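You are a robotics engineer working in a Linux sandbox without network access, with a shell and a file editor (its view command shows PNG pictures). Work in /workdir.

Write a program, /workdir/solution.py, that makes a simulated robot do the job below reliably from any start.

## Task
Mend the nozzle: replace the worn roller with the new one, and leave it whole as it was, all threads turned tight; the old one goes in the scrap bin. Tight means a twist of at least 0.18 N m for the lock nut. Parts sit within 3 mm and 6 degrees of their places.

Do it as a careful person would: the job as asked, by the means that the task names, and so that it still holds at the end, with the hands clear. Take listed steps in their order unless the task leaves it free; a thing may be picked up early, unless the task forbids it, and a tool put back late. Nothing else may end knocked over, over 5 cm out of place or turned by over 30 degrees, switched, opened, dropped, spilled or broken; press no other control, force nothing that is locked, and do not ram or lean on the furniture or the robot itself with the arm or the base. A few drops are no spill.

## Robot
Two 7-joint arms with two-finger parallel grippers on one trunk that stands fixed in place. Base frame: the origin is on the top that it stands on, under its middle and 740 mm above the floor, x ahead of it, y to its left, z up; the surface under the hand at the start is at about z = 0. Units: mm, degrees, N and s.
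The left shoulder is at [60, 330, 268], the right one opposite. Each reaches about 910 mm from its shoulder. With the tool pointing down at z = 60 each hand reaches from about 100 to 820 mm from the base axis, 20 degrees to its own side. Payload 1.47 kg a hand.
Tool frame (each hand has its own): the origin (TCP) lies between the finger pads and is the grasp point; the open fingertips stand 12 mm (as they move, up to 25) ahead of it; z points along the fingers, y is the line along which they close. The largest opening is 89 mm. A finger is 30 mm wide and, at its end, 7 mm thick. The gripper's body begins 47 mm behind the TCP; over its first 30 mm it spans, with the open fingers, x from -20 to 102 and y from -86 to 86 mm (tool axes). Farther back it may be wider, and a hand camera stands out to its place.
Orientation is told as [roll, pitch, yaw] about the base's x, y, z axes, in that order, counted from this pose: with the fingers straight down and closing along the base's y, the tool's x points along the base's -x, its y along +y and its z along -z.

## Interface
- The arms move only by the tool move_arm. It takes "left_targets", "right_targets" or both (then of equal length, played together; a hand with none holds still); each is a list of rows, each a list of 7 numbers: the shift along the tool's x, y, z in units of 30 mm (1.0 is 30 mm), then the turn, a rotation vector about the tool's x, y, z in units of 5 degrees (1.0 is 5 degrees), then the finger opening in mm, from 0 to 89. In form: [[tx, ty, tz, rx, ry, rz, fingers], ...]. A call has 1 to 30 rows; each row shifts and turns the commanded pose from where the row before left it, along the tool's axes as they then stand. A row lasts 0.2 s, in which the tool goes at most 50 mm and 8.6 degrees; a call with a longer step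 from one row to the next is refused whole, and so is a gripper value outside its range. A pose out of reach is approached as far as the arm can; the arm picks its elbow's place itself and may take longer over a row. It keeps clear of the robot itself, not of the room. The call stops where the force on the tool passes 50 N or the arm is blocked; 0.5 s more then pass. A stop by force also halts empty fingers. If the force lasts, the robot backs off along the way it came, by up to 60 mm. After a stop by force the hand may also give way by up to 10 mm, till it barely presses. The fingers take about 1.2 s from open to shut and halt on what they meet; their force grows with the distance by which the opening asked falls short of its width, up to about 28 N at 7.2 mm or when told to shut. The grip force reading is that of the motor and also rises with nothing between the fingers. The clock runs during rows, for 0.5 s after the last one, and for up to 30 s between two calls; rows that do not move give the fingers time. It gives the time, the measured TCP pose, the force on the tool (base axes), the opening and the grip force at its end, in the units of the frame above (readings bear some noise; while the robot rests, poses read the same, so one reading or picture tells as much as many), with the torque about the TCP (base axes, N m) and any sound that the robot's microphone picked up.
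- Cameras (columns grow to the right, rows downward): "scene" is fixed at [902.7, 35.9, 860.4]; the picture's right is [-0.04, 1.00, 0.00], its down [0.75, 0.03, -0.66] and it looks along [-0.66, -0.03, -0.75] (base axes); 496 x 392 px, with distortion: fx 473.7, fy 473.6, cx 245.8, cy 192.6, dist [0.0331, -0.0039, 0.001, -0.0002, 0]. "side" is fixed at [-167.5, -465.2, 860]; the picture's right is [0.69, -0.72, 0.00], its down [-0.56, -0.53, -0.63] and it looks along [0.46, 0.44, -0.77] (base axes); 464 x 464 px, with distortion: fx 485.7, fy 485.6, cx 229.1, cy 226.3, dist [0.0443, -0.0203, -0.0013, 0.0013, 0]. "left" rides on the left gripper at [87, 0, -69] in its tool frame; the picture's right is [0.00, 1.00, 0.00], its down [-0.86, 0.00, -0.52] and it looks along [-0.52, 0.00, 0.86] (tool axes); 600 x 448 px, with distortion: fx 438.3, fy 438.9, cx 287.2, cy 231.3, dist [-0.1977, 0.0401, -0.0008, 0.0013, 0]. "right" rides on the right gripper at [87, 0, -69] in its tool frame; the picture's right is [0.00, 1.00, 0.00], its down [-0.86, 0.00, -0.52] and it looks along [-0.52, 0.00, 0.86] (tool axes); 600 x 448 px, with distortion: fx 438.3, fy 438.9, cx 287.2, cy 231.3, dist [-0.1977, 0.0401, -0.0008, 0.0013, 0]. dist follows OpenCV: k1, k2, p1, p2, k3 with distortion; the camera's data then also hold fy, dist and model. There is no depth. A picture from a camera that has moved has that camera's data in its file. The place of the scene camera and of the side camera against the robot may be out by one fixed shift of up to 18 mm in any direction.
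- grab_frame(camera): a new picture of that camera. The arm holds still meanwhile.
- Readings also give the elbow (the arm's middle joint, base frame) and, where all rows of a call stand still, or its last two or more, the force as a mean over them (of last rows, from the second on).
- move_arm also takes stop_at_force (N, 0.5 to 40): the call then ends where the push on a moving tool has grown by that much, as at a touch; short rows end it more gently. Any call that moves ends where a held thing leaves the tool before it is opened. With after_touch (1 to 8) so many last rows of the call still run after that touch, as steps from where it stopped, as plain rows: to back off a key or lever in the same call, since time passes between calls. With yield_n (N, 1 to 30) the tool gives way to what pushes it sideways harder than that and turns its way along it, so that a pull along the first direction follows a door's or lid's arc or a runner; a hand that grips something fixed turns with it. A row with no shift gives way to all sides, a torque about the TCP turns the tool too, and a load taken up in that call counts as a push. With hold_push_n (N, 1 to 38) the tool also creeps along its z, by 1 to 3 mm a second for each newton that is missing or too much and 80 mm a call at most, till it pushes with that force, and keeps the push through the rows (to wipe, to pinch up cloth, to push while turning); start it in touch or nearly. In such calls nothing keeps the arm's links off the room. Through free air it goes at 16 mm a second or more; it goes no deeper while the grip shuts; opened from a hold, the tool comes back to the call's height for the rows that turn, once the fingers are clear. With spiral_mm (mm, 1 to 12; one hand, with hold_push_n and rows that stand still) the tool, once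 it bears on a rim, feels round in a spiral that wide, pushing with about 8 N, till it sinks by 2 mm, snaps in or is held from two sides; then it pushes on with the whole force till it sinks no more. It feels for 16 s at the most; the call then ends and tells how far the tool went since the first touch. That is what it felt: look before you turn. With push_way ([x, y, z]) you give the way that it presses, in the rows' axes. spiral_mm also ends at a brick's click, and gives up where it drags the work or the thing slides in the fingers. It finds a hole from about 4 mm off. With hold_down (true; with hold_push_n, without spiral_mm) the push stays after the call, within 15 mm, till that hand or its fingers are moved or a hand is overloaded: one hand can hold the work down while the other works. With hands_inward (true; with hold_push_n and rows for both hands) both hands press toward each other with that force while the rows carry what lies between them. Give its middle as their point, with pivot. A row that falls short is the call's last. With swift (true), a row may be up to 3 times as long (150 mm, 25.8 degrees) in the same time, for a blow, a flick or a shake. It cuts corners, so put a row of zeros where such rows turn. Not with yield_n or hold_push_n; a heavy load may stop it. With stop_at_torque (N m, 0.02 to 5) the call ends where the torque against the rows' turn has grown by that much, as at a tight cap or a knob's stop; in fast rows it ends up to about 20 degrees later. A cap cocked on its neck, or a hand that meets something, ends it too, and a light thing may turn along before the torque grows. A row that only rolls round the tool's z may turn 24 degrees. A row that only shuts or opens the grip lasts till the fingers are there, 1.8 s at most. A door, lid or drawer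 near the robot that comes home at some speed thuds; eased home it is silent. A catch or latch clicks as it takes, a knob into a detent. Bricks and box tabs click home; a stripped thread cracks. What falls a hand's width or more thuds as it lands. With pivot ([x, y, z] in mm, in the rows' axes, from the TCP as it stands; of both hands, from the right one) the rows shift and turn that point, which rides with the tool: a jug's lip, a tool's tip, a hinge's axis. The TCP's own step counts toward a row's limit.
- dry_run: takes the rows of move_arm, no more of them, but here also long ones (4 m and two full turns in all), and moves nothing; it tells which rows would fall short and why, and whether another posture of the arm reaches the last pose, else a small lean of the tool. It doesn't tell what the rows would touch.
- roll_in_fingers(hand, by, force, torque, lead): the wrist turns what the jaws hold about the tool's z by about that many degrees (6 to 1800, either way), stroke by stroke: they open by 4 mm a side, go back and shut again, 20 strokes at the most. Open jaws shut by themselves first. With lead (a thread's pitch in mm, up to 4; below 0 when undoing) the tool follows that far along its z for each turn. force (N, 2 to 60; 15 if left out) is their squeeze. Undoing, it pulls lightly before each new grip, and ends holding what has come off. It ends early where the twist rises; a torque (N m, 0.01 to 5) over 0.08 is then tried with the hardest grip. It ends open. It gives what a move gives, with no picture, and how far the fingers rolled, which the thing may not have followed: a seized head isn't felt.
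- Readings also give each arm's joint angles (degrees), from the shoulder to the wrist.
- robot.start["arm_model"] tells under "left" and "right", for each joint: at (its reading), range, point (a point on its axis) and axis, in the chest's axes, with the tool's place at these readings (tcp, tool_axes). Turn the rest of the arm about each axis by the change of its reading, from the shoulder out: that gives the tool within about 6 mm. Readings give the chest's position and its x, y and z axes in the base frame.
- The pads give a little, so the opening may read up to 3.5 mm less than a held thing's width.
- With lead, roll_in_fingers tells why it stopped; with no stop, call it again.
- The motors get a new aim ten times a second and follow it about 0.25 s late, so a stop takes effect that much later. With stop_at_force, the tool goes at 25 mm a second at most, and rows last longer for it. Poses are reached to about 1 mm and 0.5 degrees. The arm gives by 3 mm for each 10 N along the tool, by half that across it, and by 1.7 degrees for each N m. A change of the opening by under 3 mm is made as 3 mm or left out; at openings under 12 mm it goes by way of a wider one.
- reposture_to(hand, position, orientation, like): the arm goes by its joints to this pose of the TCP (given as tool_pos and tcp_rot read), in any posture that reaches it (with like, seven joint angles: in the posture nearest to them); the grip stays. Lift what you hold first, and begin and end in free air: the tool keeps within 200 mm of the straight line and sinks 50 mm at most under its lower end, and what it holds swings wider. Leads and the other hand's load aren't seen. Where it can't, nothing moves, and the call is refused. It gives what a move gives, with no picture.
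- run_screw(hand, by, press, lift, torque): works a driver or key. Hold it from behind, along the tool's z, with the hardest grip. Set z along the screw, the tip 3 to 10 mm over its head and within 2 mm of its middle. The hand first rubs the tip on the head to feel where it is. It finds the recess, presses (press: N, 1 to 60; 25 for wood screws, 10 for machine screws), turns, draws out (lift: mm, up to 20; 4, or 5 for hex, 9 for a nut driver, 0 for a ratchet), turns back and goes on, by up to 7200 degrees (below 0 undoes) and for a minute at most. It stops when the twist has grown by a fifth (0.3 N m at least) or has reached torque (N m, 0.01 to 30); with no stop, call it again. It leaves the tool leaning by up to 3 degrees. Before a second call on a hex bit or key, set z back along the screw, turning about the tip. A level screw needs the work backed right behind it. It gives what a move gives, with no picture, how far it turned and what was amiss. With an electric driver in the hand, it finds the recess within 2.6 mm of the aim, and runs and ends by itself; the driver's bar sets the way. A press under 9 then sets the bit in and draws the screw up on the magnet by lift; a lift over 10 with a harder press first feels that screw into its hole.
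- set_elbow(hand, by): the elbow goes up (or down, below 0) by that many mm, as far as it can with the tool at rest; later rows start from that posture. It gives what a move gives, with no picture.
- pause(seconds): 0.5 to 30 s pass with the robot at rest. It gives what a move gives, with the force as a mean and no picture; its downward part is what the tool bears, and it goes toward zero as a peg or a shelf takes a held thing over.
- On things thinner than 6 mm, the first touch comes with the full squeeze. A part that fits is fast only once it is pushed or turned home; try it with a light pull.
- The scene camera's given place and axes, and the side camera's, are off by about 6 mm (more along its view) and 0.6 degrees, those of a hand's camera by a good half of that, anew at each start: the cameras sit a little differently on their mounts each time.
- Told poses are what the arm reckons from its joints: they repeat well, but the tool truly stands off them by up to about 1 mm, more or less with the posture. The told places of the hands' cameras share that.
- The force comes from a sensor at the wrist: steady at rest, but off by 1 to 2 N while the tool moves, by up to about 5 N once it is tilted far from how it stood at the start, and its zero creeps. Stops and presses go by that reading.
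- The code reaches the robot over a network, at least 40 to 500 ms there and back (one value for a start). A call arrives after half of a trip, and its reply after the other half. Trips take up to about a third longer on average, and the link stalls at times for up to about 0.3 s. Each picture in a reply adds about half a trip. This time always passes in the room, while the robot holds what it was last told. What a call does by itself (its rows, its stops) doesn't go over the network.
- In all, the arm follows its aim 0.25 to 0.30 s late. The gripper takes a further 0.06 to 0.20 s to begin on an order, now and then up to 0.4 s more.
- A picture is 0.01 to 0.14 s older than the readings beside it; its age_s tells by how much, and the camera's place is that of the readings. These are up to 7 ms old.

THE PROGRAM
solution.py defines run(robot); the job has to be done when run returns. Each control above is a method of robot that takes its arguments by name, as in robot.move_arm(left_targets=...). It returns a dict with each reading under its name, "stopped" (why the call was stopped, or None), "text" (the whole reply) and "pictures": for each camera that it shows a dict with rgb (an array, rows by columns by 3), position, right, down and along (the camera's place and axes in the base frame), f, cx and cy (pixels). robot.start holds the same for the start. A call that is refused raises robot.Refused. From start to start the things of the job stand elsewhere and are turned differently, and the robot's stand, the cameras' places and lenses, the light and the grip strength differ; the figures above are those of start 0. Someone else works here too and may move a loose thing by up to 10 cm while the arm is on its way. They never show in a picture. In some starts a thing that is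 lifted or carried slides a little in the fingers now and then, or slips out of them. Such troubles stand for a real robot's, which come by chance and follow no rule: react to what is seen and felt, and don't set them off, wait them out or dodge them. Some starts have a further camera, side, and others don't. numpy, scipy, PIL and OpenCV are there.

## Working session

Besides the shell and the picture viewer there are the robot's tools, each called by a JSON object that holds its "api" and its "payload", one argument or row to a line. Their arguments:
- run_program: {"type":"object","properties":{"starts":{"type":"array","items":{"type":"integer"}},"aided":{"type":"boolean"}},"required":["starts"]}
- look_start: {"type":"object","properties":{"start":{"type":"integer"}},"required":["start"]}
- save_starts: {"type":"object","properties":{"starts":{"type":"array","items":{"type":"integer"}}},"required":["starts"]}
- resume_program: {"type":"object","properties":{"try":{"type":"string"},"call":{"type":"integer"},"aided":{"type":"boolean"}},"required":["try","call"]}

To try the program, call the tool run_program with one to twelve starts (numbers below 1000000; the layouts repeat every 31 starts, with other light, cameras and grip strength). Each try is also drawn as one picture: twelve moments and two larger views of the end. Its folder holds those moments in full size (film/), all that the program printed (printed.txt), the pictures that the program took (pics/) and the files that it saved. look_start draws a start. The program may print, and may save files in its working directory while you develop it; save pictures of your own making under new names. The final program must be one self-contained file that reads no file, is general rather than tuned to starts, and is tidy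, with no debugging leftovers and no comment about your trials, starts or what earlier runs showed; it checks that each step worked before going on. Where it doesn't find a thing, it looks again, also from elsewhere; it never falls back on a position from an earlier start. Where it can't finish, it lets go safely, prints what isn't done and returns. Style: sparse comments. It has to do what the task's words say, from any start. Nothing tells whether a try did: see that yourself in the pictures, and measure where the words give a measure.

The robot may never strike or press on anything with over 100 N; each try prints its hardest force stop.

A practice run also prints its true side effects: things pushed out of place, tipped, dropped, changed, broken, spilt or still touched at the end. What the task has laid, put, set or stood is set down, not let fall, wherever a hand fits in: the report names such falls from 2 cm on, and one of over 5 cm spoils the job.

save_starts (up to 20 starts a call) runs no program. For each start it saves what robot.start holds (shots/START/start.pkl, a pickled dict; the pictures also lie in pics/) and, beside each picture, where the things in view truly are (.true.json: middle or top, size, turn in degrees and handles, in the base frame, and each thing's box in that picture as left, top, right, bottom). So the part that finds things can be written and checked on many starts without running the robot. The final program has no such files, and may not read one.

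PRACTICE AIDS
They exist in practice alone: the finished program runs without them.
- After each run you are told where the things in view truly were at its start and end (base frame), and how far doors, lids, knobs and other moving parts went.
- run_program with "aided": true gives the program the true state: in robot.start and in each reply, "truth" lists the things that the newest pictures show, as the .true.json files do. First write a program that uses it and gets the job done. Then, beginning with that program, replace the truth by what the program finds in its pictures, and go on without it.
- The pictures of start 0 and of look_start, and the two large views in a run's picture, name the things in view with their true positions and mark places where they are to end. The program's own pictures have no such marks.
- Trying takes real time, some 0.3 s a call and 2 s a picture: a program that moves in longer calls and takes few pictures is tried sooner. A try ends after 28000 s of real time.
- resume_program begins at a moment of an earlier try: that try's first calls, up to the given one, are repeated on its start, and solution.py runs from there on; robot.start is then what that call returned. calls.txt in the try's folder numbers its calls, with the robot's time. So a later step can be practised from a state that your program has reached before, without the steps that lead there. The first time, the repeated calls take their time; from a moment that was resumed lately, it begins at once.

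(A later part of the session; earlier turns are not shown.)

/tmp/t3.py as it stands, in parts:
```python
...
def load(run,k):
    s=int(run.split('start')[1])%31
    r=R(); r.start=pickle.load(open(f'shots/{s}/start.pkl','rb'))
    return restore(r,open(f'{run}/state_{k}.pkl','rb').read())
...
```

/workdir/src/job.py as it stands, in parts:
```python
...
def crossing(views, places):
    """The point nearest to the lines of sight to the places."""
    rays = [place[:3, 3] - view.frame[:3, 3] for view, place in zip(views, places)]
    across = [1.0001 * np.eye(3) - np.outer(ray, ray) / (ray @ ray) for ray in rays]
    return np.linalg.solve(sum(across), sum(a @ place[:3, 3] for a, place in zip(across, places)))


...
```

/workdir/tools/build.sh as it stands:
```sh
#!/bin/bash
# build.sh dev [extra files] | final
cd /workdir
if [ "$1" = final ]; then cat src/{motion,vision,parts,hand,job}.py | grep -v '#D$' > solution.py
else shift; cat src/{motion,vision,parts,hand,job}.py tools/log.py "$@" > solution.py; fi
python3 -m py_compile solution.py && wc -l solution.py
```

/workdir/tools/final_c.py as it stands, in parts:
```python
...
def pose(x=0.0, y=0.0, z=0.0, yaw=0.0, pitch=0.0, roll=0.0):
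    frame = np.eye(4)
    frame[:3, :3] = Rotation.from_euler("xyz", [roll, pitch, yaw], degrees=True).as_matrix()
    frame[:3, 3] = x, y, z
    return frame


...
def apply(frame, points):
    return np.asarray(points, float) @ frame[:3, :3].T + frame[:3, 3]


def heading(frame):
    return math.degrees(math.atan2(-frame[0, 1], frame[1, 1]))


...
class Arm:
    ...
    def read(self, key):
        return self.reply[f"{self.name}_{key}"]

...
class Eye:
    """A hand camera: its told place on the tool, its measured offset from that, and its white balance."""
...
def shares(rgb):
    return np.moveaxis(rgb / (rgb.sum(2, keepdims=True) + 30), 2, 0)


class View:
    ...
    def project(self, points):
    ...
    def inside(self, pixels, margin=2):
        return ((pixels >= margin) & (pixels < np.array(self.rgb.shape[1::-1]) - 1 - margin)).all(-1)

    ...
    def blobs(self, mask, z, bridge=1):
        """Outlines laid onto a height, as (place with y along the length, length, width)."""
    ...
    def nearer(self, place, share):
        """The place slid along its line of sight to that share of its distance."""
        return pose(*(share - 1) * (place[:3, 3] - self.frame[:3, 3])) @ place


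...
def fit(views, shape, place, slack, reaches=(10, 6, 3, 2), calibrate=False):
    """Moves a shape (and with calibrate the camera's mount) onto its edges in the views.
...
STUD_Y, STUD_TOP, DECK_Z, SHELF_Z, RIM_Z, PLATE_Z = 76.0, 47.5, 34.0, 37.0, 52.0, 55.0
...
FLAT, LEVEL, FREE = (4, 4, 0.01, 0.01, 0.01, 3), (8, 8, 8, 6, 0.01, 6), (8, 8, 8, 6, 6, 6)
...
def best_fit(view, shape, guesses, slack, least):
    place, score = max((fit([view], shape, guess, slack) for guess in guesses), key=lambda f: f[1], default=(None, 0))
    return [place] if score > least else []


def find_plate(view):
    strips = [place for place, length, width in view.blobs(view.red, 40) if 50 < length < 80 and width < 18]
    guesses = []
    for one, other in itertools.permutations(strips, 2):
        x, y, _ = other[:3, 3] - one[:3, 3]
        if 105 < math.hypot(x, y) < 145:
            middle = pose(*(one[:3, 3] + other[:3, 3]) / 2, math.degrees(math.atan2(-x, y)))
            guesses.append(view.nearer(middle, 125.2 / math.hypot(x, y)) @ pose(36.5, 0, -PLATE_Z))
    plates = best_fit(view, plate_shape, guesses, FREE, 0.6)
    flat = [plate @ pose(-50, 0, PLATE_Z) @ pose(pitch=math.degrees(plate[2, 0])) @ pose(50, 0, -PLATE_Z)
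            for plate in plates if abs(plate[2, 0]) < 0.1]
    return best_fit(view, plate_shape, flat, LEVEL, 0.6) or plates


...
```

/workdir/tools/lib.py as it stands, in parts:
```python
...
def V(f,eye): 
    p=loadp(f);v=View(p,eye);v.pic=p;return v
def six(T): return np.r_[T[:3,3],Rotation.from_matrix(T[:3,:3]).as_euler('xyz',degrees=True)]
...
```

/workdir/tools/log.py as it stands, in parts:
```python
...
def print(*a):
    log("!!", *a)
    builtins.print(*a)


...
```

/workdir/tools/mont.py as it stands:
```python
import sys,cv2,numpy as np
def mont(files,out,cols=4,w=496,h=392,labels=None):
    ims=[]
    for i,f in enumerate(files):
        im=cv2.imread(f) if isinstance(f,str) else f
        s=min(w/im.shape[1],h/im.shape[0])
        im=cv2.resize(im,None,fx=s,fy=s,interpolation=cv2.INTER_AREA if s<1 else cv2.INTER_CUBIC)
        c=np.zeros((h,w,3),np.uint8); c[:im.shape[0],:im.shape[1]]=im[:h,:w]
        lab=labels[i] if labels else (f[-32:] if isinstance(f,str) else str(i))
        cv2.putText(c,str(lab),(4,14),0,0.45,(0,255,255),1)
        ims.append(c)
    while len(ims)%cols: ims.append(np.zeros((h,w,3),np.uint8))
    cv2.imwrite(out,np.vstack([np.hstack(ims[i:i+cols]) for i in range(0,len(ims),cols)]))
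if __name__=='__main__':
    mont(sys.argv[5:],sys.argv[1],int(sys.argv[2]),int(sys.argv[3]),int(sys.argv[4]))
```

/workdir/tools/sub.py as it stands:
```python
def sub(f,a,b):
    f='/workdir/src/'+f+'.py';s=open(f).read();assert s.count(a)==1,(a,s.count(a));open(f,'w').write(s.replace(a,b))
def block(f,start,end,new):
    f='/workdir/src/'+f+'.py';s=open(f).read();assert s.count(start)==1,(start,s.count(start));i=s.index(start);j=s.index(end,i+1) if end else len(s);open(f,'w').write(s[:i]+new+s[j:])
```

```bash
cd /workdir && ls runs/049_start119/pics | grep png | tr '\n' ' '; python3 - <<'E'
import cv2,numpy as np,glob
fs=sorted(glob.glob('runs/049_start119/pics/*.png'),key=lambda f:int(f.split('/')[-1].split('_')[0]))
fs=[f for f in fs if int(f.split('/')[-1].split('_')[0])>=205][:48]
ims=[]
for f in fs:
    im=cv2.resize(cv2.imread(f),None,fx=.33,fy=.33,interpolation=cv2.INTER_AREA)
    cv2.putText(im,f.split('/')[-1][:-4],(5,16),0,.5,(0,255,0),1); ims.append(im)
cv2.imwrite('view/n119.png',np.vstack([np.hstack(ims[i:i+8]) for i in range(0,48,8)]))
E
```

```text
000_left.png 000_right.png 000_scene.png 000_side.png 006_right.png 011_left.png 013_left.png 016_left.png 018_left.png 021_left.png 023_left.png 025_left.png 027_left.png 030_left.png 034_right.png 036_right.png 039_right.png 041_right.png 043_right.png 045_right.png 048_right.png 050_right.png 052_right.png 055_right.png 140_right.png 143_right.png 146_left.png 148_left.png 151_left.png 224_left.png 226_left.png 228_left.png 230_left.png 232_left.png 244_left.png 247_left.png 249_left.png 252_left.png 256_right.png 262_left.png 264_left.png 267_left.png 269_left.png 271_left.png 274_left.png 277_left.png 280_left.png 289_left.png 292_left.png 299_left.png 301_left.png 303_left.png 305_left.png 308_right.png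 311_right.png 314_right.png 327_right.png 329_right.png 331_right.png 335_right.png 342_right.png 357_left.png 360_left.png 362_left.png 364_left.png 366_left.png 369_left.png 374_right.png 380_left.png 382_left.png 385_left.png 387_left.png 390_left.png 392_left.png 397_right.png 399_right.png 402_right.png 406_left.png 408_left.png 410_left.png 413_left.png 416_left.png 420_left.png 424_right.png 429_left.png 431_left.png 434_left.png 436_left.png 439_left.png 441_left.png 446_right.png 448_right.png 450_right.png 454_left.png 456_left.png 458_left.png 460_left.png 462_left.png 466_left.png 470_right.png 475_left.png 477_left.png 480_left.png 482_left.png 485_left.png 490_left.png 508_left.png 510_left.png 513_right.png 515_right.png 518_right.png 524_right.png 532_right.png 605_right.png 607_right.png 611_left.png 613_left.png 616_left.png 621_left.png 630_left.png 703_left.png 705_left.png 
```

View /workdir/view/n119.png

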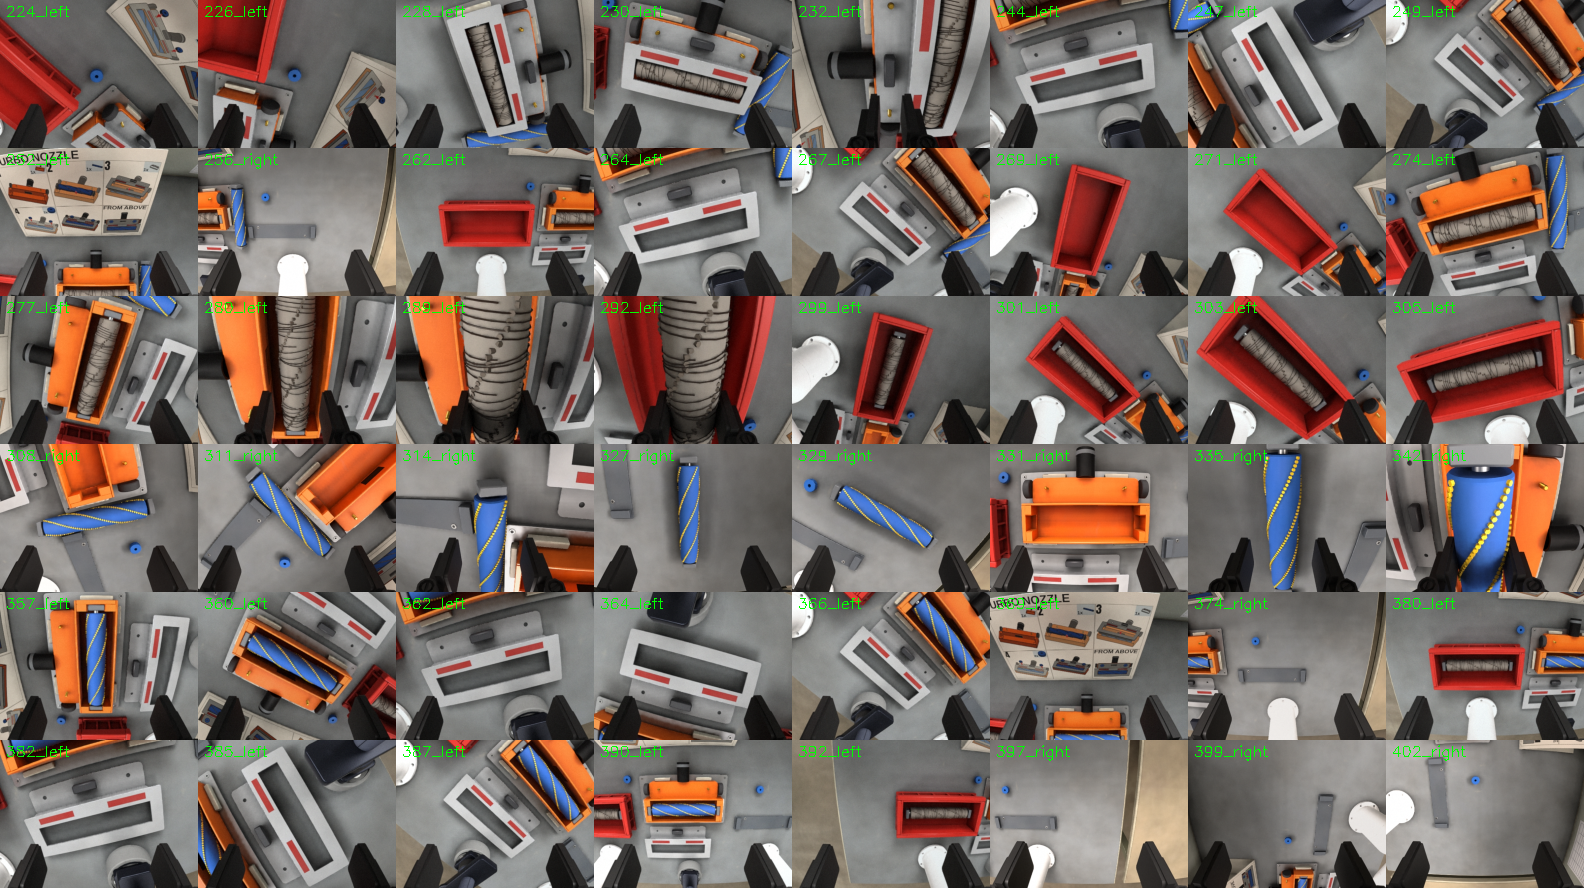

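```bash
cd /workdir && cat > /tmp/c.py <<'E'
exec(open('/workdir/tools/lib.py').read())
R='runs/049_start119/pics/'
eye=Eye(); V(R+'011_left.png',eye); print(eye.gain)
for n in (13,228,230,244,247,249,264,267,362,364,366,382,385,387,390,406,408,410,454,456,458):
    v=V(R+f'{n:03d}_left.png',eye)
    r,g,b=shares(v.rgb)
    loose=(r-g>0.09)&(g-b<0.04)
    bl=[(round(l),round(w)) for p,l,w in v.blobs(v.red,40) if l>15]
    bl2=[(round(l),round(w)) for p,l,w in v.blobs(loose,40) if 30<l<100]
    P=apply(pose(190,20,-34),[(-36.5,y,55.3) for y in (-62,62)]); px=v.project(P).round().astype(int)
    val=[(round(float((r-g)[y,x]),2),round(float((g-b)[y,x]),2)) for x,y in px if 0<=x<600 and 0<=y<448]
    print(n,len(find_plate(v)),bl,bl2,val)
E
python3 /tmp/c.py
```

```text
[1.   0.99 1.01]
13 1 [(16, 1), (65, 9), (65, 9), (185, 167)] [(67, 11), (67, 11)] [(-0.0, -0.0), (-0.01, -0.0)]
228 1 [(68, 11), (69, 11)] [(70, 12), (47, 5), (33, 4), (70, 12)] [(-0.0, -0.0), (-0.01, -0.0)]
230 1 [(35, 2), (37, 6), (39, 5), (69, 11), (69, 11), (161, 33)] [(70, 12), (70, 12)] [(-0.0, -0.0), (-0.0, -0.0)]
244 1 [(59, 9), (59, 9), (44, 17), (78, 14)] [(60, 10), (60, 10), (46, 17)] [(0.34, 0.01), (0.36, 0.01)]
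247 1 [(24, 8), (60, 9), (16, 7), (22, 8), (105, 12), (59, 9)] [(38, 2), (61, 10), (60, 10)] [(0.33, 0.02), (0.36, 0.01)]
249 1 [(60, 9), (18, 8), (60, 9), (203, 14), (33, 4), (197, 14), (62, 25)] [(62, 11), (45, 1), (61, 11), (31, 5), (64, 26)] [(0.33, 0.01), (0.36, 0.01)]
264 1 [(59, 9), (59, 9), (39, 15), (71, 11)] [(60, 10), (60, 10), (40, 16)] [(0.34, 0.01), (0.36, 0.02)]
267 1 [(60, 9), (17, 3), (81, 13), (60, 9), (120, 16), (30, 5), (200, 15), (63, 25)] [(62, 11), (45, 1), (62, 11), (65, 26)] [(0.33, 0.01), (0.37, 0.01)]
362 1 [(59, 9), (59, 9), (41, 16), (94, 16)] [(60, 10), (60, 10), (42, 16)] [(0.33, 0.01), (0.37, 0.01)]
364 1 [(35, 20), (28, 7), (25, 3), (18, 7), (59, 9), (59, 9)] [(40, 20), (80, 4), (60, 10), (61, 10)] [(0.33, 0.01), (0.35, 0.01)]
366 1 [(60, 9), (53, 10), (39, 10), (56, 8), (60, 9), (43, 7), (91, 12), (31, 13), (28, 4), (47, 11), (66, 27)] [(62, 11), (36, 4), (62, 11), (44, 5), (34, 12), (67, 28)] [(0.32, 0.01), (0.36, 0.01)]
382 1 [(59, 9), (59, 9), (37, 14), (97, 14)] [(60, 10), (60, 10), (39, 15), (31, 4)] [(0.33, 0.01), (0.38, 0.01)]
385 1 [(18, 7), (22, 7), (60, 9), (34, 7), (59, 9)] [(61, 10), (80, 4), (54, 10), (60, 10)] [(0.34, 0.01), (0.35, 0.01)]
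387 1 [(60, 9), (40, 9), (48, 8), (60, 9), (43, 6), (142, 13), (29, 14), (30, 4), (56, 11), (65, 26)] [(62, 11), (38, 7), (42, 5), (61, 11), (46, 5), (35, 7), (67, 27)] [(0.33, 0.01), (0.35, 0.01)]
390 1 [(59, 7), (59, 7), (24, 1), (21, 1), (19, 1), (28, 7), (25, 1), (23, 1), (17, 4), (185, 167), (18, 1)] [(61, 10), (62, 10)] [(0.3, 0.01), (0.35, 0.01)]
406 0 [(34, 8), (22, 2), (40, 3), (74, 4), (28, 7), (319, 155)] [(36, 11), (42, 4)] [(0.02, -0.01)]
408 0 [(32, 6), (315, 156), (28, 9)] [] []
410 1 [(59, 9), (59, 9), (43, 16), (87, 15)] [(60, 10), (60, 10), (44, 16)] [(0.34, 0.01), (0.37, 0.01)]
454 0 [(31, 8), (22, 0), (42, 3), (73, 6), (78, 5), (319, 155)] [(34, 11), (40, 4)] [(0.02, 0.01)]
456 0 [(16, 9), (315, 156), (30, 9)] [(31, 11)] []
458 1 [(59, 9), (59, 9), (49, 19), (90, 17)] [(60, 10), (60, 10), (51, 20)] [(0.33, 0.01), (0.37, 0.02)]
```

```bash
cd /workdir && cat > /tmp/c.py <<'E'
exec(open('/workdir/tools/lib.py').read())
R='runs/049_start119/pics/'
eye=Eye(); v=V(R+'011_left.png',eye)
pl=find_plate(V(R+'013_left.png',eye))[0]; noz=pose(*pl[:2,3],0,heading(pl))
vs=[V(R+f'{n:03d}_left.png',eye) for n in (16,18,21,23,25,27,30)]
noz,s=fit(vs,plate_shape,noz,(10,10,.01,.01,.01,2),(16,10,10,6),True);print(six(noz),s,six(eye.mount))
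before=pose(190,20,-34)
for seq in ((228,230),(244,247,249),(264,267),(362,364,366),(382,385,387),(410,413,416),(458,460,462),(475,477),(480,482)):
    vs=[V(R+f'{n:03d}_left.png',eye) for n in seq]; ps=[find_plate(v) for v in vs]
    for n,p,v in zip(seq,ps,vs): print('   ',n,six(p[0]) if p else None, six(v.tool))
    for i in range(len(seq)-1):
        if not(ps[i] and ps[i+1]): continue
        views,places=vs[i:i+2],[ps[i][0],ps[i+1][0]]
        middle=crossing(views,places)
        guesses = [pose(*(middle - place[:3, 3])) @ place for place in (*places, before)]
        fs=[fit(views,plate_shape,g,LEVEL) for g in guesses]
        print(seq[i:i+2],middle,[(six(f[0]).round(1).tolist(),round(f[1],2)) for f in fs][:1],[round(f[1],2) for f in fs], 'free',(lambda f:(six(f[0]),round(f[1],2)))(fit(views,plate_shape,fs[0][0],FREE)))
E
python3 /tmp/c.py
```

```text
[352.74  19.42  -0.     0.    -0.     0.05] 0.9741100323624595 [-3.69 -0.05  0.52  0.21  0.24  0.08]
    228 [353.57  18.84  -0.45   0.01   0.     0.19] [ 292.74   51.61  204.98 -179.92   -8.21   74.89]
    230 [353.12  18.49  -0.18  -0.18   0.     0.2 ] [316.79  28.45 204.18 180.    -8.06  15.12]
(228, 230) [353.33  18.72  -0.13] [([353.5, 18.9, 0.8, 0.0, 0.0, 0.2], np.float64(1.0))] [np.float64(1.0), np.float64(1.0), np.float64(1.0)] free (array([353.22,  18.85,   0.59,   0.01,   0.3 ,   0.16]), np.float64(1.0))
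    244 [189.83  43.52 -34.44  -0.09  -0.    -0.06] [ 154.82   34.95  172.24 -179.95   -7.94  -14.5 ]
    247 [117.27  44.17 -34.16  -0.09   0.   179.96] [ 141.43   74.83  171.11 -179.75  -29.91 -120.1 ]
    249 [190.52  43.63 -35.15  -0.12   0.    -0.03] [ 177.01   98.53  274.64 -179.86   -7.8    45.17]
(244, 247) [ 115.9    68.65 -503.59] [([115.9, 68.7, -503.6, -0.1, -0.0, -0.1], 0.0)] [0.0, np.float64(0.2), 0.0] free (array([ 115.9 ,   68.65, -503.59,   -0.09,   -0.  ,   -0.06]), 0.0)
(247, 249) [150.71  36.75 -87.99] [([153.6, 32.2, -90.0, -2.7, 0.1, -175.8], np.float64(0.06))] [np.float64(0.06), 0.0, 0.0] free (array([ 154.85,   30.92,  -89.78,   -2.46,   -0.28, -175.36]), np.float64(0.08))
    264 [189.8   43.63 -34.35   0.05  -0.    -0.06] [155.53  34.56 169.59 179.96  -7.98 -14.76]
    267 [190.49  43.3  -35.07  -0.09  -0.    -0.03] [ 177.3    96.01  271.59 -179.82   -7.98   44.58]
(264, 267) [190.26  43.62 -33.73] [([190.7, 44.3, -32.4, 1.2, 0.0, -0.5], np.float64(0.98))] [np.float64(0.98), np.float64(0.98), np.float64(0.98)] free (array([191.01,  44.44, -31.98,   1.4 ,  -0.29,  -0.55]), np.float64(0.98))
    362 [189.73  43.57 -34.66   0.02  -0.    -0.11] [154.18  35.7  170.45 179.89  -7.93 -15.15]
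    364 [117.39  44.26 -34.13  -0.24   0.   179.92] [ 157.48   53.23  170.8  -179.99  -29.92 -164.95]
    366 [190.43  43.65 -35.09  -0.14   0.    -0.01] [ 177.41   98.23  274.26 -179.94   -8.15   44.94]
(362, 364) [ 123.23   65.59 -460.47] [([123.2, 65.6, -460.5, 0.0, -0.0, -0.1], 0.0)] [0.0, np.float64(0.25), 0.0] free (array([ 123.23,   65.59, -460.47,    0.02,   -0.  ,   -0.11]), 0.0)
(364, 366) [ 150.48   35.06 -101.22] [([154.0, 32.8, -102.8, -1.8, 0.1, -176.2], np.float64(0.06))] [np.float64(0.06), np.float64(0.05), np.float64(0.05)] free (array([ 155.07,   32.07, -103.53,   -1.91,   -0.76, -175.26]), np.float64(0.06))
    382 [189.93  43.58 -34.33  -0.09  -0.    -0.05] [156.96  32.98 170.57 179.73  -8.37 -14.94]
    385 [117.4   44.14 -34.    -0.16   0.   179.96] [ 142.18   72.84  169.38  179.92  -29.81 -119.95]
    387 [190.54  43.3  -35.05  -0.11   0.    -0.03] [ 178.02   95.47  272.03 -179.57   -8.33   44.88]
(382, 385) [ 114.31   72.03 -498.92] [([114.3, 72.0, -498.9, -0.1, -0.0, -0.1], 0.0)] [0.0, np.float64(0.24), 0.0] free (array([ 114.31,   72.03, -498.92,   -0.09,   -0.  ,   -0.05]), 0.0)
(385, 387) [150.68  37.12 -86.74] [([154.5, 32.3, -88.5, -2.4, 0.1, -175.3], np.float64(0.09))] [np.float64(0.09), 0.0, 0.0] free (array([ 158.68,   26.91,  -81.82,    1.35,    1.14, -173.72]), np.float64(0.09))
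    410 [189.86  43.67 -34.33  -0.05  -0.    -0.05] [155.78  35.01 171.48 179.91  -8.21 -14.59]
    413 [117.48  44.18 -33.87  -0.17   0.   179.95] [ 156.72   53.46  171.54  179.62  -30.   -164.93]
    416 [190.17  43.82 -35.13  -0.01  -0.    -0.04] [177.84  98.74 275.14 179.78  -7.87  44.91]
(410, 413) [ 123.6    65.15 -451.17] [([123.6, 65.1, -451.2, -0.1, -0.0, -0.0], 0.0)] [0.0, np.float64(0.25), 0.0] free (array([ 123.6 ,   65.15, -451.17,   -0.05,   -0.  ,   -0.05]), 0.0)
(413, 416) [ 150.31   34.82 -103.08] [([153.1, 33.2, -107.9, -3.3, 0.1, -176.5], np.float64(0.07))] [np.float64(0.07), np.float64(0.06), np.float64(0.06)] free (array([ 155.01,   35.75, -111.01,   -2.64,   -2.63, -179.99]), np.float64(0.17))
    458 [189.76  43.05 -34.18  -0.08  -0.    -0.08] [ 154.16   37.16  172.29 -179.84   -8.06  -14.91]
    460 [117.22  44.38 -33.84  -0.11   0.   179.92] [ 157.89   53.12  172.86 -179.94  -29.98 -165.42]
    462 [190.42  43.71 -34.93  -0.02  -0.    -0.05] [ 177.31   98.87  275.74 -179.87   -8.02   44.82]
(458, 460) [ 121.21   64.93 -487.13] [([121.2, 64.9, -487.1, -0.1, -0.0, -0.1], 0.0)] [0.0, np.float64(0.24), 0.0] free (array([ 121.21,   64.93, -487.13,   -0.08,   -0.  ,   -0.08]), 0.0)
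(460, 462) [ 150.38   35.23 -100.1 ] [([153.4, 32.9, -102.1, -2.0, 0.1, -176.0], np.float64(0.06))] [np.float64(0.06), np.float64(0.05), np.float64(0.05)] free (array([ 154.71,   31.67, -102.26,   -1.99,   -0.5 , -174.87]), np.float64(0.07))
    475 [190.65  42.51 -35.09  -0.1   -0.    -0.02] [364.9  329.71 398.01 179.82  -9.02   0.06]
    477 [189.92  43.59 -34.26  -0.04  -0.    -0.09] [157.02  34.74 169.61 179.96  -8.19 -15.04]
(475, 477) [190.51  43.28 -34.14] [([189.5, 43.8, -35.6, 0.9, 0.0, -0.4], np.float64(0.99))] [np.float64(0.99), np.float64(0.99), np.float64(0.99)] free (array([188.73,  43.82, -36.43,   0.95,   0.67,  -0.44]), np.float64(0.98))
    480 [190.29  43.08 -34.96  -0.14   0.    -0.03] [ 177.39   96.52  272.48 -179.71   -8.14   44.93]
    482 [188.03  42.4  -37.69  -1.05   0.     0.43] [271.77  18.95 220.72 179.96 -25.09  -0.11]
(480, 482) [189.75  42.66 -34.73] [([190.6, 43.2, -33.3, -0.2, -0.0, -0.0], np.float64(0.98))] [np.float64(0.98), np.float64(0.98), np.float64(0.98)] free (array([191.27,  43.2 , -32.77,  -0.17,  -0.65,  -0.05]), np.float64(0.98))
```

```bash
cd /workdir && nproc && cat > /tmp/c.py <<'E'
exec(open('/workdir/tools/lib.py').read())
from multiprocessing import Pool
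BAR=np.array([(-100,y,PLATE_Z) for y in range(-100,101,10)],float); TAB=np.array([(x,y,54) for x in (-3,3) for y in range(-12,13,6)],float)
def light(view,pts):
    px=view.project(pts); px=px[view.inside(px)].round().astype(int)
    return np.median(view.rgb[px[:,1],px[:,0]].mean(1)) if len(px) else np.nan
def do(run):
    eyes={'left':Eye(),'right':Eye()};out=[]
    for f in sorted(glob.glob(run+'/pics/*.png'),key=lambda f:int(f.split('/')[-1].split('_')[0])):
        h=f.split('_')[-1][:-4]
        if h not in eyes or '/000' in f: continue
        view=V(f,eyes[h])
        strips = [place for place, length, width in view.blobs(view.red, 40) if 50 < length < 80 and width < 18]
        res=[]
        for one, other in itertools.permutations(strips, 2):
            x, y, _ = other[:3, 3] - one[:3, 3]
            if 105 < math.hypot(x, y) < 145:
                middle = pose(*(one[:3, 3] + other[:3, 3]) / 2, math.degrees(math.atan2(-x, y)))
                p,s=fit([view],plate_shape,view.nearer(middle, 125.2 / math.hypot(x, y)) @ pose(36.5, 0, -PLATE_Z),FREE)
                if s>0.6: res.append((s,heading(p),light(view,apply(p,BAR)),light(view,apply(p,TAB)),*p[:3,3]))
        if res: out.append((f,res))
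    return out
if __name__=='__main__':
    with Pool(4) as P: o=sum(P.map(do,sorted(glob.glob('runs/04[789]_*'))),[])
    pickle.dump(o,open('/tmp/flip.pkl','wb'))
E
time OMP_NUM_THREADS=1 python3 /tmp/c.py; python3 - <<'E'
import pickle,numpy as np
o=pickle.load(open('/tmp/flip.pkl','rb')); print(len(o))
T=[];F=[];bad=[]
for f,res in o:
    best=max(res)
    for r in res: (T if abs(r[1])<60 else F).append(r)
    if abs(best[1])>60: bad.append((f,res))
T=np.array(T);F=np.array(F)
print(len(T),len(F),len(bad))
for n,A in (('true',T),('flip',F)):
    print(n,'score',np.percentile(A[:,0],[0,1,10,50,90,99,100]).round(2),'ratio',np.nanpercentile(A[:,3]/A[:,2],[0,1,10,50,90,99,100]).round(2),'nan',np.isnan(A[:,2]).sum(),np.isnan(A[:,3]).sum())
for f,res in bad[:45]: print(f[5:],[np.round(r[:4],2).tolist() for r in res])
E
```

```text
2
1246
1242 947 75
true score [0.61 0.75 1.   1.   1.   1.   1.  ] ratio [0.17 0.29 0.33 0.38 0.46 0.6  5.27] nan 79 0
flip score [0.6  0.61 0.62 0.68 1.   1.   1.  ] ratio [0.15 0.35 0.7  1.08 1.6  2.26 2.92] nan 0 56
047_start102/pics/017_left.png [[1.0, 179.91, 55.35, 88.23], [1.0, -0.1, 175.58, 75.4]]
047_start77/pics/039_right.png [[1.0, -0.0, 213.5, 134.98], [1.0, 179.96, 113.07, 128.41]]
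047_start77/pics/043_right.png [[1.0, -0.12, 221.9, 98.73], [1.0, 179.94, 77.06, 123.03]]
047_start82/pics/016_left.png [[1.0, 179.96, 76.82, 104.78], [1.0, -0.05, 189.89, 95.99]]
047_start82/pics/035_right.png [[1.0, -0.03, 181.34, 76.46], [1.0, 179.97, 75.1, 100.36]]
047_start83/pics/016_left.png [[1.0, 179.69, 101.99, 101.43], [1.0, -0.33, 171.07, 82.73]]
047_start83/pics/146_left.png [[1.0, 179.88, 86.37, 104.85], [1.0, -0.19, 170.23, 81.22]]
047_start84/pics/018_left.png [[1.0, 179.77, 125.6, 124.73], [1.0, -0.24, 202.0, 106.45]]
047_start85/pics/037_right.png [[1.0, -0.06, 188.42, 90.08], [1.0, 179.92, 78.97, 102.08]]
047_start85/pics/039_right.png [[1.0, -0.11, 172.41, 104.49], [1.0, 179.84, 80.13, 90.08]]
047_start85/pics/044_right.png [[1.0, -0.07, 175.19, 75.37], [1.0, 179.96, 61.86, 90.29]]
047_start86/pics/035_right.png [[1.0, -0.16, 188.29, 89.35], [1.0, 179.82, 107.0, 102.56]]
047_start86/pics/042_right.png [[1.0, -0.18, 183.13, 84.97], [1.0, 179.88, 90.17, 97.63]]
047_start86/pics/232_right.png [[1.0, -0.18, 181.04, 87.38], [1.0, 179.81, 57.27, 90.59]]
047_start88/pics/016_left.png [[1.0, 179.9, 73.65, 102.61], [1.0, -0.1, 204.2, 101.49]]
047_start88/pics/034_right.png [[1.0, -0.15, 230.01, 100.99], [1.0, 179.84, 78.18, 116.11]]
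047_start88/pics/041_right.png [[1.0, -0.23, 210.57, 84.62], [1.0, 179.71, 53.94, 101.68]]
047_start88/pics/239_left.png [[1.0, 179.42, 41.64, 93.44], [1.0, -0.57, 225.97, 102.66]]
047_start88/pics/356_left.png [[1.0, 179.42, 46.97, 88.4], [1.0, -0.58, 212.02, 101.9]]
047_start90/pics/034_right.png [[1.0, -0.14, 175.01, 82.42], [1.0, 179.84, 100.97, 101.77]]
047_start90/pics/041_right.png [[1.0, -0.13, 178.75, 80.73], [1.0, 179.83, 86.87, 105.05]]
047_start90/pics/248_right.png [[1.0, -0.41, 166.64, 83.21], [1.0, 179.59, 54.42, 80.52]]
047_start91/pics/017_left.png [[1.0, 179.87, 76.71, 89.98], [1.0, -0.14, 173.47, 83.57]]
047_start91/pics/035_right.png [[1.0, -0.3, 199.78, 89.68], [1.0, 179.69, 86.08, 107.05]]
047_start91/pics/042_right.png [[1.0, -0.29, 214.39, 88.37], [1.0, 179.72, 72.82, 112.31]]
047_start91/pics/251_right.png [[1.0, -0.32, 202.33, 94.19], [1.0, 179.69, 50.2, 93.66]]
047_start92/pics/017_left.png [[1.0, 179.9, 93.2, 112.1], [1.0, -0.12, 211.49, 99.47]]
047_start92/pics/044_right.png [[1.0, -0.07, 214.34, 128.9], [1.0, 179.88, 98.36, 115.91]]
047_start92/pics/049_right.png [[1.0, 0.04, 208.91, 89.08], [1.0, 179.98, 83.13, 115.02]]
048_start100/pics/041_right.png [[1.0, -0.02, 203.49, 105.26], [1.0, 179.96, 121.78, 122.48]]
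048_start101/pics/041_right.png [[1.0, -0.24, 154.27, 76.41], [1.0, 179.75, 93.83, 98.03]]
048_start103/pics/041_right.png [[1.0, -0.11, 208.41, 98.51], [1.0, 179.88, 121.14, 125.85]]
048_start104/pics/042_right.png [[1.0, -0.41, 204.75, 80.99], [1.0, 179.59, 84.2, 106.09]]
048_start104/pics/256_right.png [[1.0, -0.3, 180.74, 79.34], [1.0, 179.69, 36.0, 76.91]]
048_start138/pics/041_right.png [[1.0, -0.14, 220.03, 94.28], [1.0, 179.84, 70.35, 108.75]]
048_start138/pics/043_right.png [[1.0, -0.15, 206.86, 112.17], [1.0, 179.82, 68.43, 105.37]]
048_start94/pics/041_right.png [[1.0, -0.16, 191.35, 84.28], [1.0, 179.84, 94.43, 103.79]]
048_start94/pics/043_right.png [[1.0, -0.18, 188.57, 101.91], [1.0, 179.8, 102.24, 105.1]]
048_start95/pics/017_left.png [[1.0, 179.95, 130.47, 138.53], [1.0, -0.05, 205.85, 90.99], [1.0, -0.06, 205.85, 90.74]]
048_start95/pics/041_right.png [[1.0, -0.06, 178.04, 77.99], [1.0, 179.94, 98.5, 114.98]]
048_start96/pics/018_left.png [[1.0, 179.95, 111.33, 119.29], [1.0, -0.11, 204.35, 91.35], [1.0, -0.11, 204.42, 91.78]]
048_start96/pics/042_right.png [[1.0, -0.14, 189.32, 82.97], [1.0, 179.85, 100.19, 112.29]]
048_start98/pics/018_left.png [[1.0, 179.75, 71.32, 101.07], [1.0, -0.26, 183.85, 72.72]]
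048_start99/pics/246_right.png [[1.0, -0.04, 201.08, 91.42], [1.0, 179.96, 48.39, 84.24]]
049_start111/pics/232_left.png [[0.87, -89.99, 148.84, 126.94], [1.0, 89.94, 200.28, 67.66]]
real	0m45.229s
user	1m21.648s
sys	0m4.356s
```

```bash
cd /workdir && python3 - <<'E'
exec(open('tools/sub.py').read())
sub('parts',"""def find_plate(view):
""","""def rear_light(view, plate):
    \"\"\"How light the plate's rear bar shows against its front bar. The edges alone fit either way round.\"\"\"
    lights = []
    for x, half in ((-100, 100), (-36.5, 24)):
        pixels = view.project(apply(plate, [(x, y, PLATE_Z) for y in np.linspace(-half, half, 21)]))
        columns, rows = pixels[view.inside(pixels)].round().astype(int).T
        if not len(rows):
            return 0.85
        lights.append(np.median(view.rgb[rows, columns].mean(1)) + 1)
    return min(lights[0] / lights[1], 1)


def find_plate(view):
""")
sub('parts',"""    plates = best_fit(view, plate_shape, guesses, FREE, 0.6)
    flat = [plate @ pose(-50, 0, PLATE_Z) @ pose(pitch=math.degrees(plate[2, 0])) @ pose(50, 0, -PLATE_Z)
            for plate in plates if abs(plate[2, 0]) < 0.1]
    return best_fit(view, plate_shape, flat, LEVEL, 0.6) or plates
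""","""    fits = [f for f in (fit([view], plate_shape, guess, FREE) for guess in guesses) if f[1] > 0.6]
    if not fits:
        return []
    plate = max(fits, key=lambda f: f[1] + rear_light(view, f[0]))[0]
    flat = plate @ pose(-50, 0, PLATE_Z) @ pose(pitch=math.degrees(plate[2, 0])) @ pose(50, 0, -PLATE_Z)
    return best_fit(view, plate_shape, [flat] * bool(abs(plate[2, 0]) < 0.1), LEVEL, 0.6) or [plate]
""")
E
cat > /tmp/c.py <<'E'
exec(open('/workdir/tools/lib.py').read())
from multiprocessing import Pool
def do(run):
    eyes={'left':Eye(),'right':Eye()};out=[]
    for f in sorted(glob.glob(run+'/pics/*.png'),key=lambda f:int(f.split('/')[-1].split('_')[0])):
        h=f.split('_')[-1][:-4]
        if h not in eyes or '/000' in f: continue
        view=V(f,eyes[h])
        for p in find_plate(view):
            q=p@pose(-36.5)@pose(yaw=180)@pose(36.5)
            out.append((f,six(p),rear_light(view,p),rear_light(view,q)))
    return out
if __name__=='__main__':
    with Pool(2) as P: o=sum(P.map(do,sorted(glob.glob('runs/04[23789]_*'))),[])
    print(len(o)); A=np.array([x[2:] for x in o]); print(np.percentile(A,[0,.5,1,10,50,90,99,100],axis=0).T)
    for x in o:
        if abs(x[1][5])>30 or x[2]-x[3]<0.05: print(x[0][5:],x[1].round(),round(x[2],2),round(x[3],2))
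E
time OMP_NUM_THREADS=1 python3 /tmp/c.py
```

```text
2033
[[0.12 0.4  0.82 0.88 0.98 1.   1.   1.  ]
 [0.1  0.13 0.16 0.29 0.48 0.73 1.   1.  ]]
042_start61/pics/053_right.png [350.  69.  -2.  -0.  -0.   0.] 1 1
042_start62/pics/475_left.png [348.  22.  -1.   1.  -0.  -1.] 1 1
042_start65/pics/438_left.png [ 352. -134.    0.   -0.    0.   -1.] 1 1
042_start67/pics/034_right.png [354.  70.   6.  -0.  -0.  -0.] 0.95 0.93
042_start67/pics/136_left.png [352.  70.  -5.   1.  -0.   0.] 0.96 0.91
042_start67/pics/234_left.png [352.  71.  -3.   0.  -0.   0.] 0.94 0.91
042_start67/pics/244_left.png [353.  70.  -2.  -0.  -0.   0.] 0.94 0.98
042_start67/pics/364_left.png [352.  68.  -2.  -0.  -0.   0.] 0.93 1
042_start69/pics/053_right.png [352.  69.  -0.  -0.  -0.  -0.] 1 1
042_start69/pics/480_left.png [350.  69.  -4.   1.   0.  -0.] 1 1
042_start71/pics/541_left.png [350.  69.   0.  -0.   0.  -0.] 1 1
043_start109/pics/033_right.png [353.  17.  -7.  -0.   0.   0.] 0.92 0.93
043_start109/pics/045_right.png [354.  17.  -8.  -1.  -0.   0.] 0.92 0.87
043_start109/pics/219_left.png [348.  16.  -8.   0.   0.  -0.] 0.93 1
043_start109/pics/344_left.png [353.  23.  -8.  -0.  -0.  -0.] 0.94 0.95
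043_start109/pics/503_left.png [350.  15.  -8.   0.  -0.  -1.] 1 1
043_start76/pics/345_left.png [107.  72. -39.   0.  -0. 180.] 0.4 0.13
043_start76/pics/397_left.png [ 106.   69.  -41.    1.   -0. -180.] 0.4 0.13
043_start76/pics/448_left.png [107.  72. -39.   0.   0. 180.] 0.38 0.13
043_start76/pics/499_left.png [107.  73. -38.   0.   0. 180.] 0.4 0.13
043_start76/pics/550_left.png [181.  75. -37.   0.   0.  -0.] 0.12 0.39
043_start76/pics/600_left.png [108.  73. -37.   0.   0. 180.] 0.39 0.13
043_start76/pics/651_left.png [181.  74. -36.  -0.  -0.  -0.] 0.12 0.4
043_start76/pics/701_left.png [107.  71. -40.   1.  -0. 180.] 0.4 0.13
043_start76/pics/754_left.png [107.  72. -38.   0.  -0. 180.] 0.39 0.12
043_start76/pics/806_left.png [107.  71. -39.   0.  -0. 180.] 0.37 0.13
043_start76/pics/858_left.png [109.  75. -36.   0.   0. 180.] 0.37 0.12
043_start76/pics/910_left.png [107.  72. -39.   0.   0. 180.] 0.39 0.13
043_start76/pics/963_left.png [108.  74. -36.   0.   0. 180.] 0.38 0.12
043_start79/pics/049_right.png [350.  20.   1.  -0.   0.   0.] 1 1
043_start79/pics/334_left.png [356.  18.   6.   0.  -0.   0.] 0.95 1
043_start80/pics/048_right.png [ 350. -130.    2.    0.    0.   -0.] 1 1
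043_start80/pics/457_left.png [ 351. -130.   -1.    1.   -0.   -1.] 1 1
047_start107/pics/033_right.png [348.  71.  -6.  -0.   0.   0.] 0.93 0.88
047_start107/pics/212_left.png [355.  71.  -1.   0.  -0.  -0.] 0.91 0.97
047_start77/pics/436_left.png [350.  73.   4.   0.  -0.   1.] 1 1
047_start83/pics/493_left.png [349. -32.  -3.  -0.  -0.  -1.] 1 1
047_start84/pics/135_right.png [352. -81.  -2.   0.   0.   0.] 0.92 0.94
047_start84/pics/546_right.png [350. -80.  -2.   0.   0.   0.] 0.92 0.9
047_start85/pics/464_left.png [349.  23.   7.   0.  -0.  -0.] 1 1
047_start90/pics/498_left.png [351. -26.  10.  -0.   0.  -0.] 1 1
047_start92/pics/513_left.png [353.  70.  -3.  -0.  -0.  -0.] 1 1
048_start100/pics/368_left.png [355.  71.   1.   0.   0.   1.] 0.94 0.93
048_start101/pics/019_left.png [ 351. -126.   -2.    0.    0.    0.] 0.97 0.98
048_start103/pics/018_left.png [349. -80.   1.   0.  -0.   0.] 0.94 0.95
048_start103/pics/058_right.png [351. -89.   1.  -2.   0.   0.] 1 1
048_start103/pics/155_right.png [349. -72.   4.  -0.  -0.   0.] 0.92 0.9
048_start104/pics/465_left.png [349. -25.   1.   0.  -0.  -1.] 1 1
048_start105/pics/054_right.png [353.  64.  -5.  -0.  -0.   0.] 0.92 0.9
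048_start105/pics/342_left.png [352.  67.  -1.  -0.  -0.   1.] 0.95 0.94
048_start95/pics/059_right.png [ 350. -131.   -7.   -2.    0.    0.] 1 1
048_start96/pics/059_right.png [ 347. -128.    0.    0.    0.   -0.] 1 1
048_start97/pics/455_left.png [352.  69.   3.  -1.  -0.   0.] 1 1
049_start110/pics/463_left.png [353.  20.   3.   0.  -0.  -0.] 1 1
049_start111/pics/232_left.png [276. 473. -38.  -0.   0.  90.] 0.95 0.7
049_start111/pics/234_left.png [275. 479. -38.  -0.  -0.  90.] 0.96 0.67
049_start111/pics/236_left.png [281. 471. -39.   0.   0.  90.] 0.95 0.67
049_start111/pics/238_left.png [286. 475. -38.   0.  -0.  90.] 0.95 0.63
049_start111/pics/243_left.png [276. 473. -38.  -0.   0.  90.] 0.97 0.84
049_start111/pics/271_left.png [275. 403. -31.  -2.   0. -87.] 0.79 0.56
049_start111/pics/317_left.png [276. 473. -38.  -0.   0.  90.] 0.98 0.7
049_start111/pics/319_left.png [275. 479. -38.  -0.  -0.  90.] 0.94 0.67
049_start111/pics/397_left.png [276. 474. -38.  -0.   0.  90.] 0.96 0.72
049_start111/pics/399_left.png [275. 480. -38.  -0.  -0.  90.] 0.95 0.68
049_start111/pics/401_left.png [281. 472. -38.   0.   0.  90.] 0.96 0.7
049_start111/pics/403_left.png [286. 476. -38.   0.  -0.  90.] 0.96 0.63
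049_start116/pics/225_left.png [351.  18.  -4.  -0.   0.   0.] 0.89 0.87
049_start116/pics/227_left.png [350.  20.  -4.  -0.  -0.   0.] 0.92 0.9
049_start116/pics/350_left.png [349.  18.  -4.  -0.   0.   0.] 0.93 0.96
049_start116/pics/412_right.png [277.  27.  -4.  -0.   0. 180.] 0.71 0.1
real	1m25.952s
user	2m33.362s
sys	0m6.206s
```

```bash
cd /workdir && tools/build.sh dev
```

```text
1603 solution.py
```

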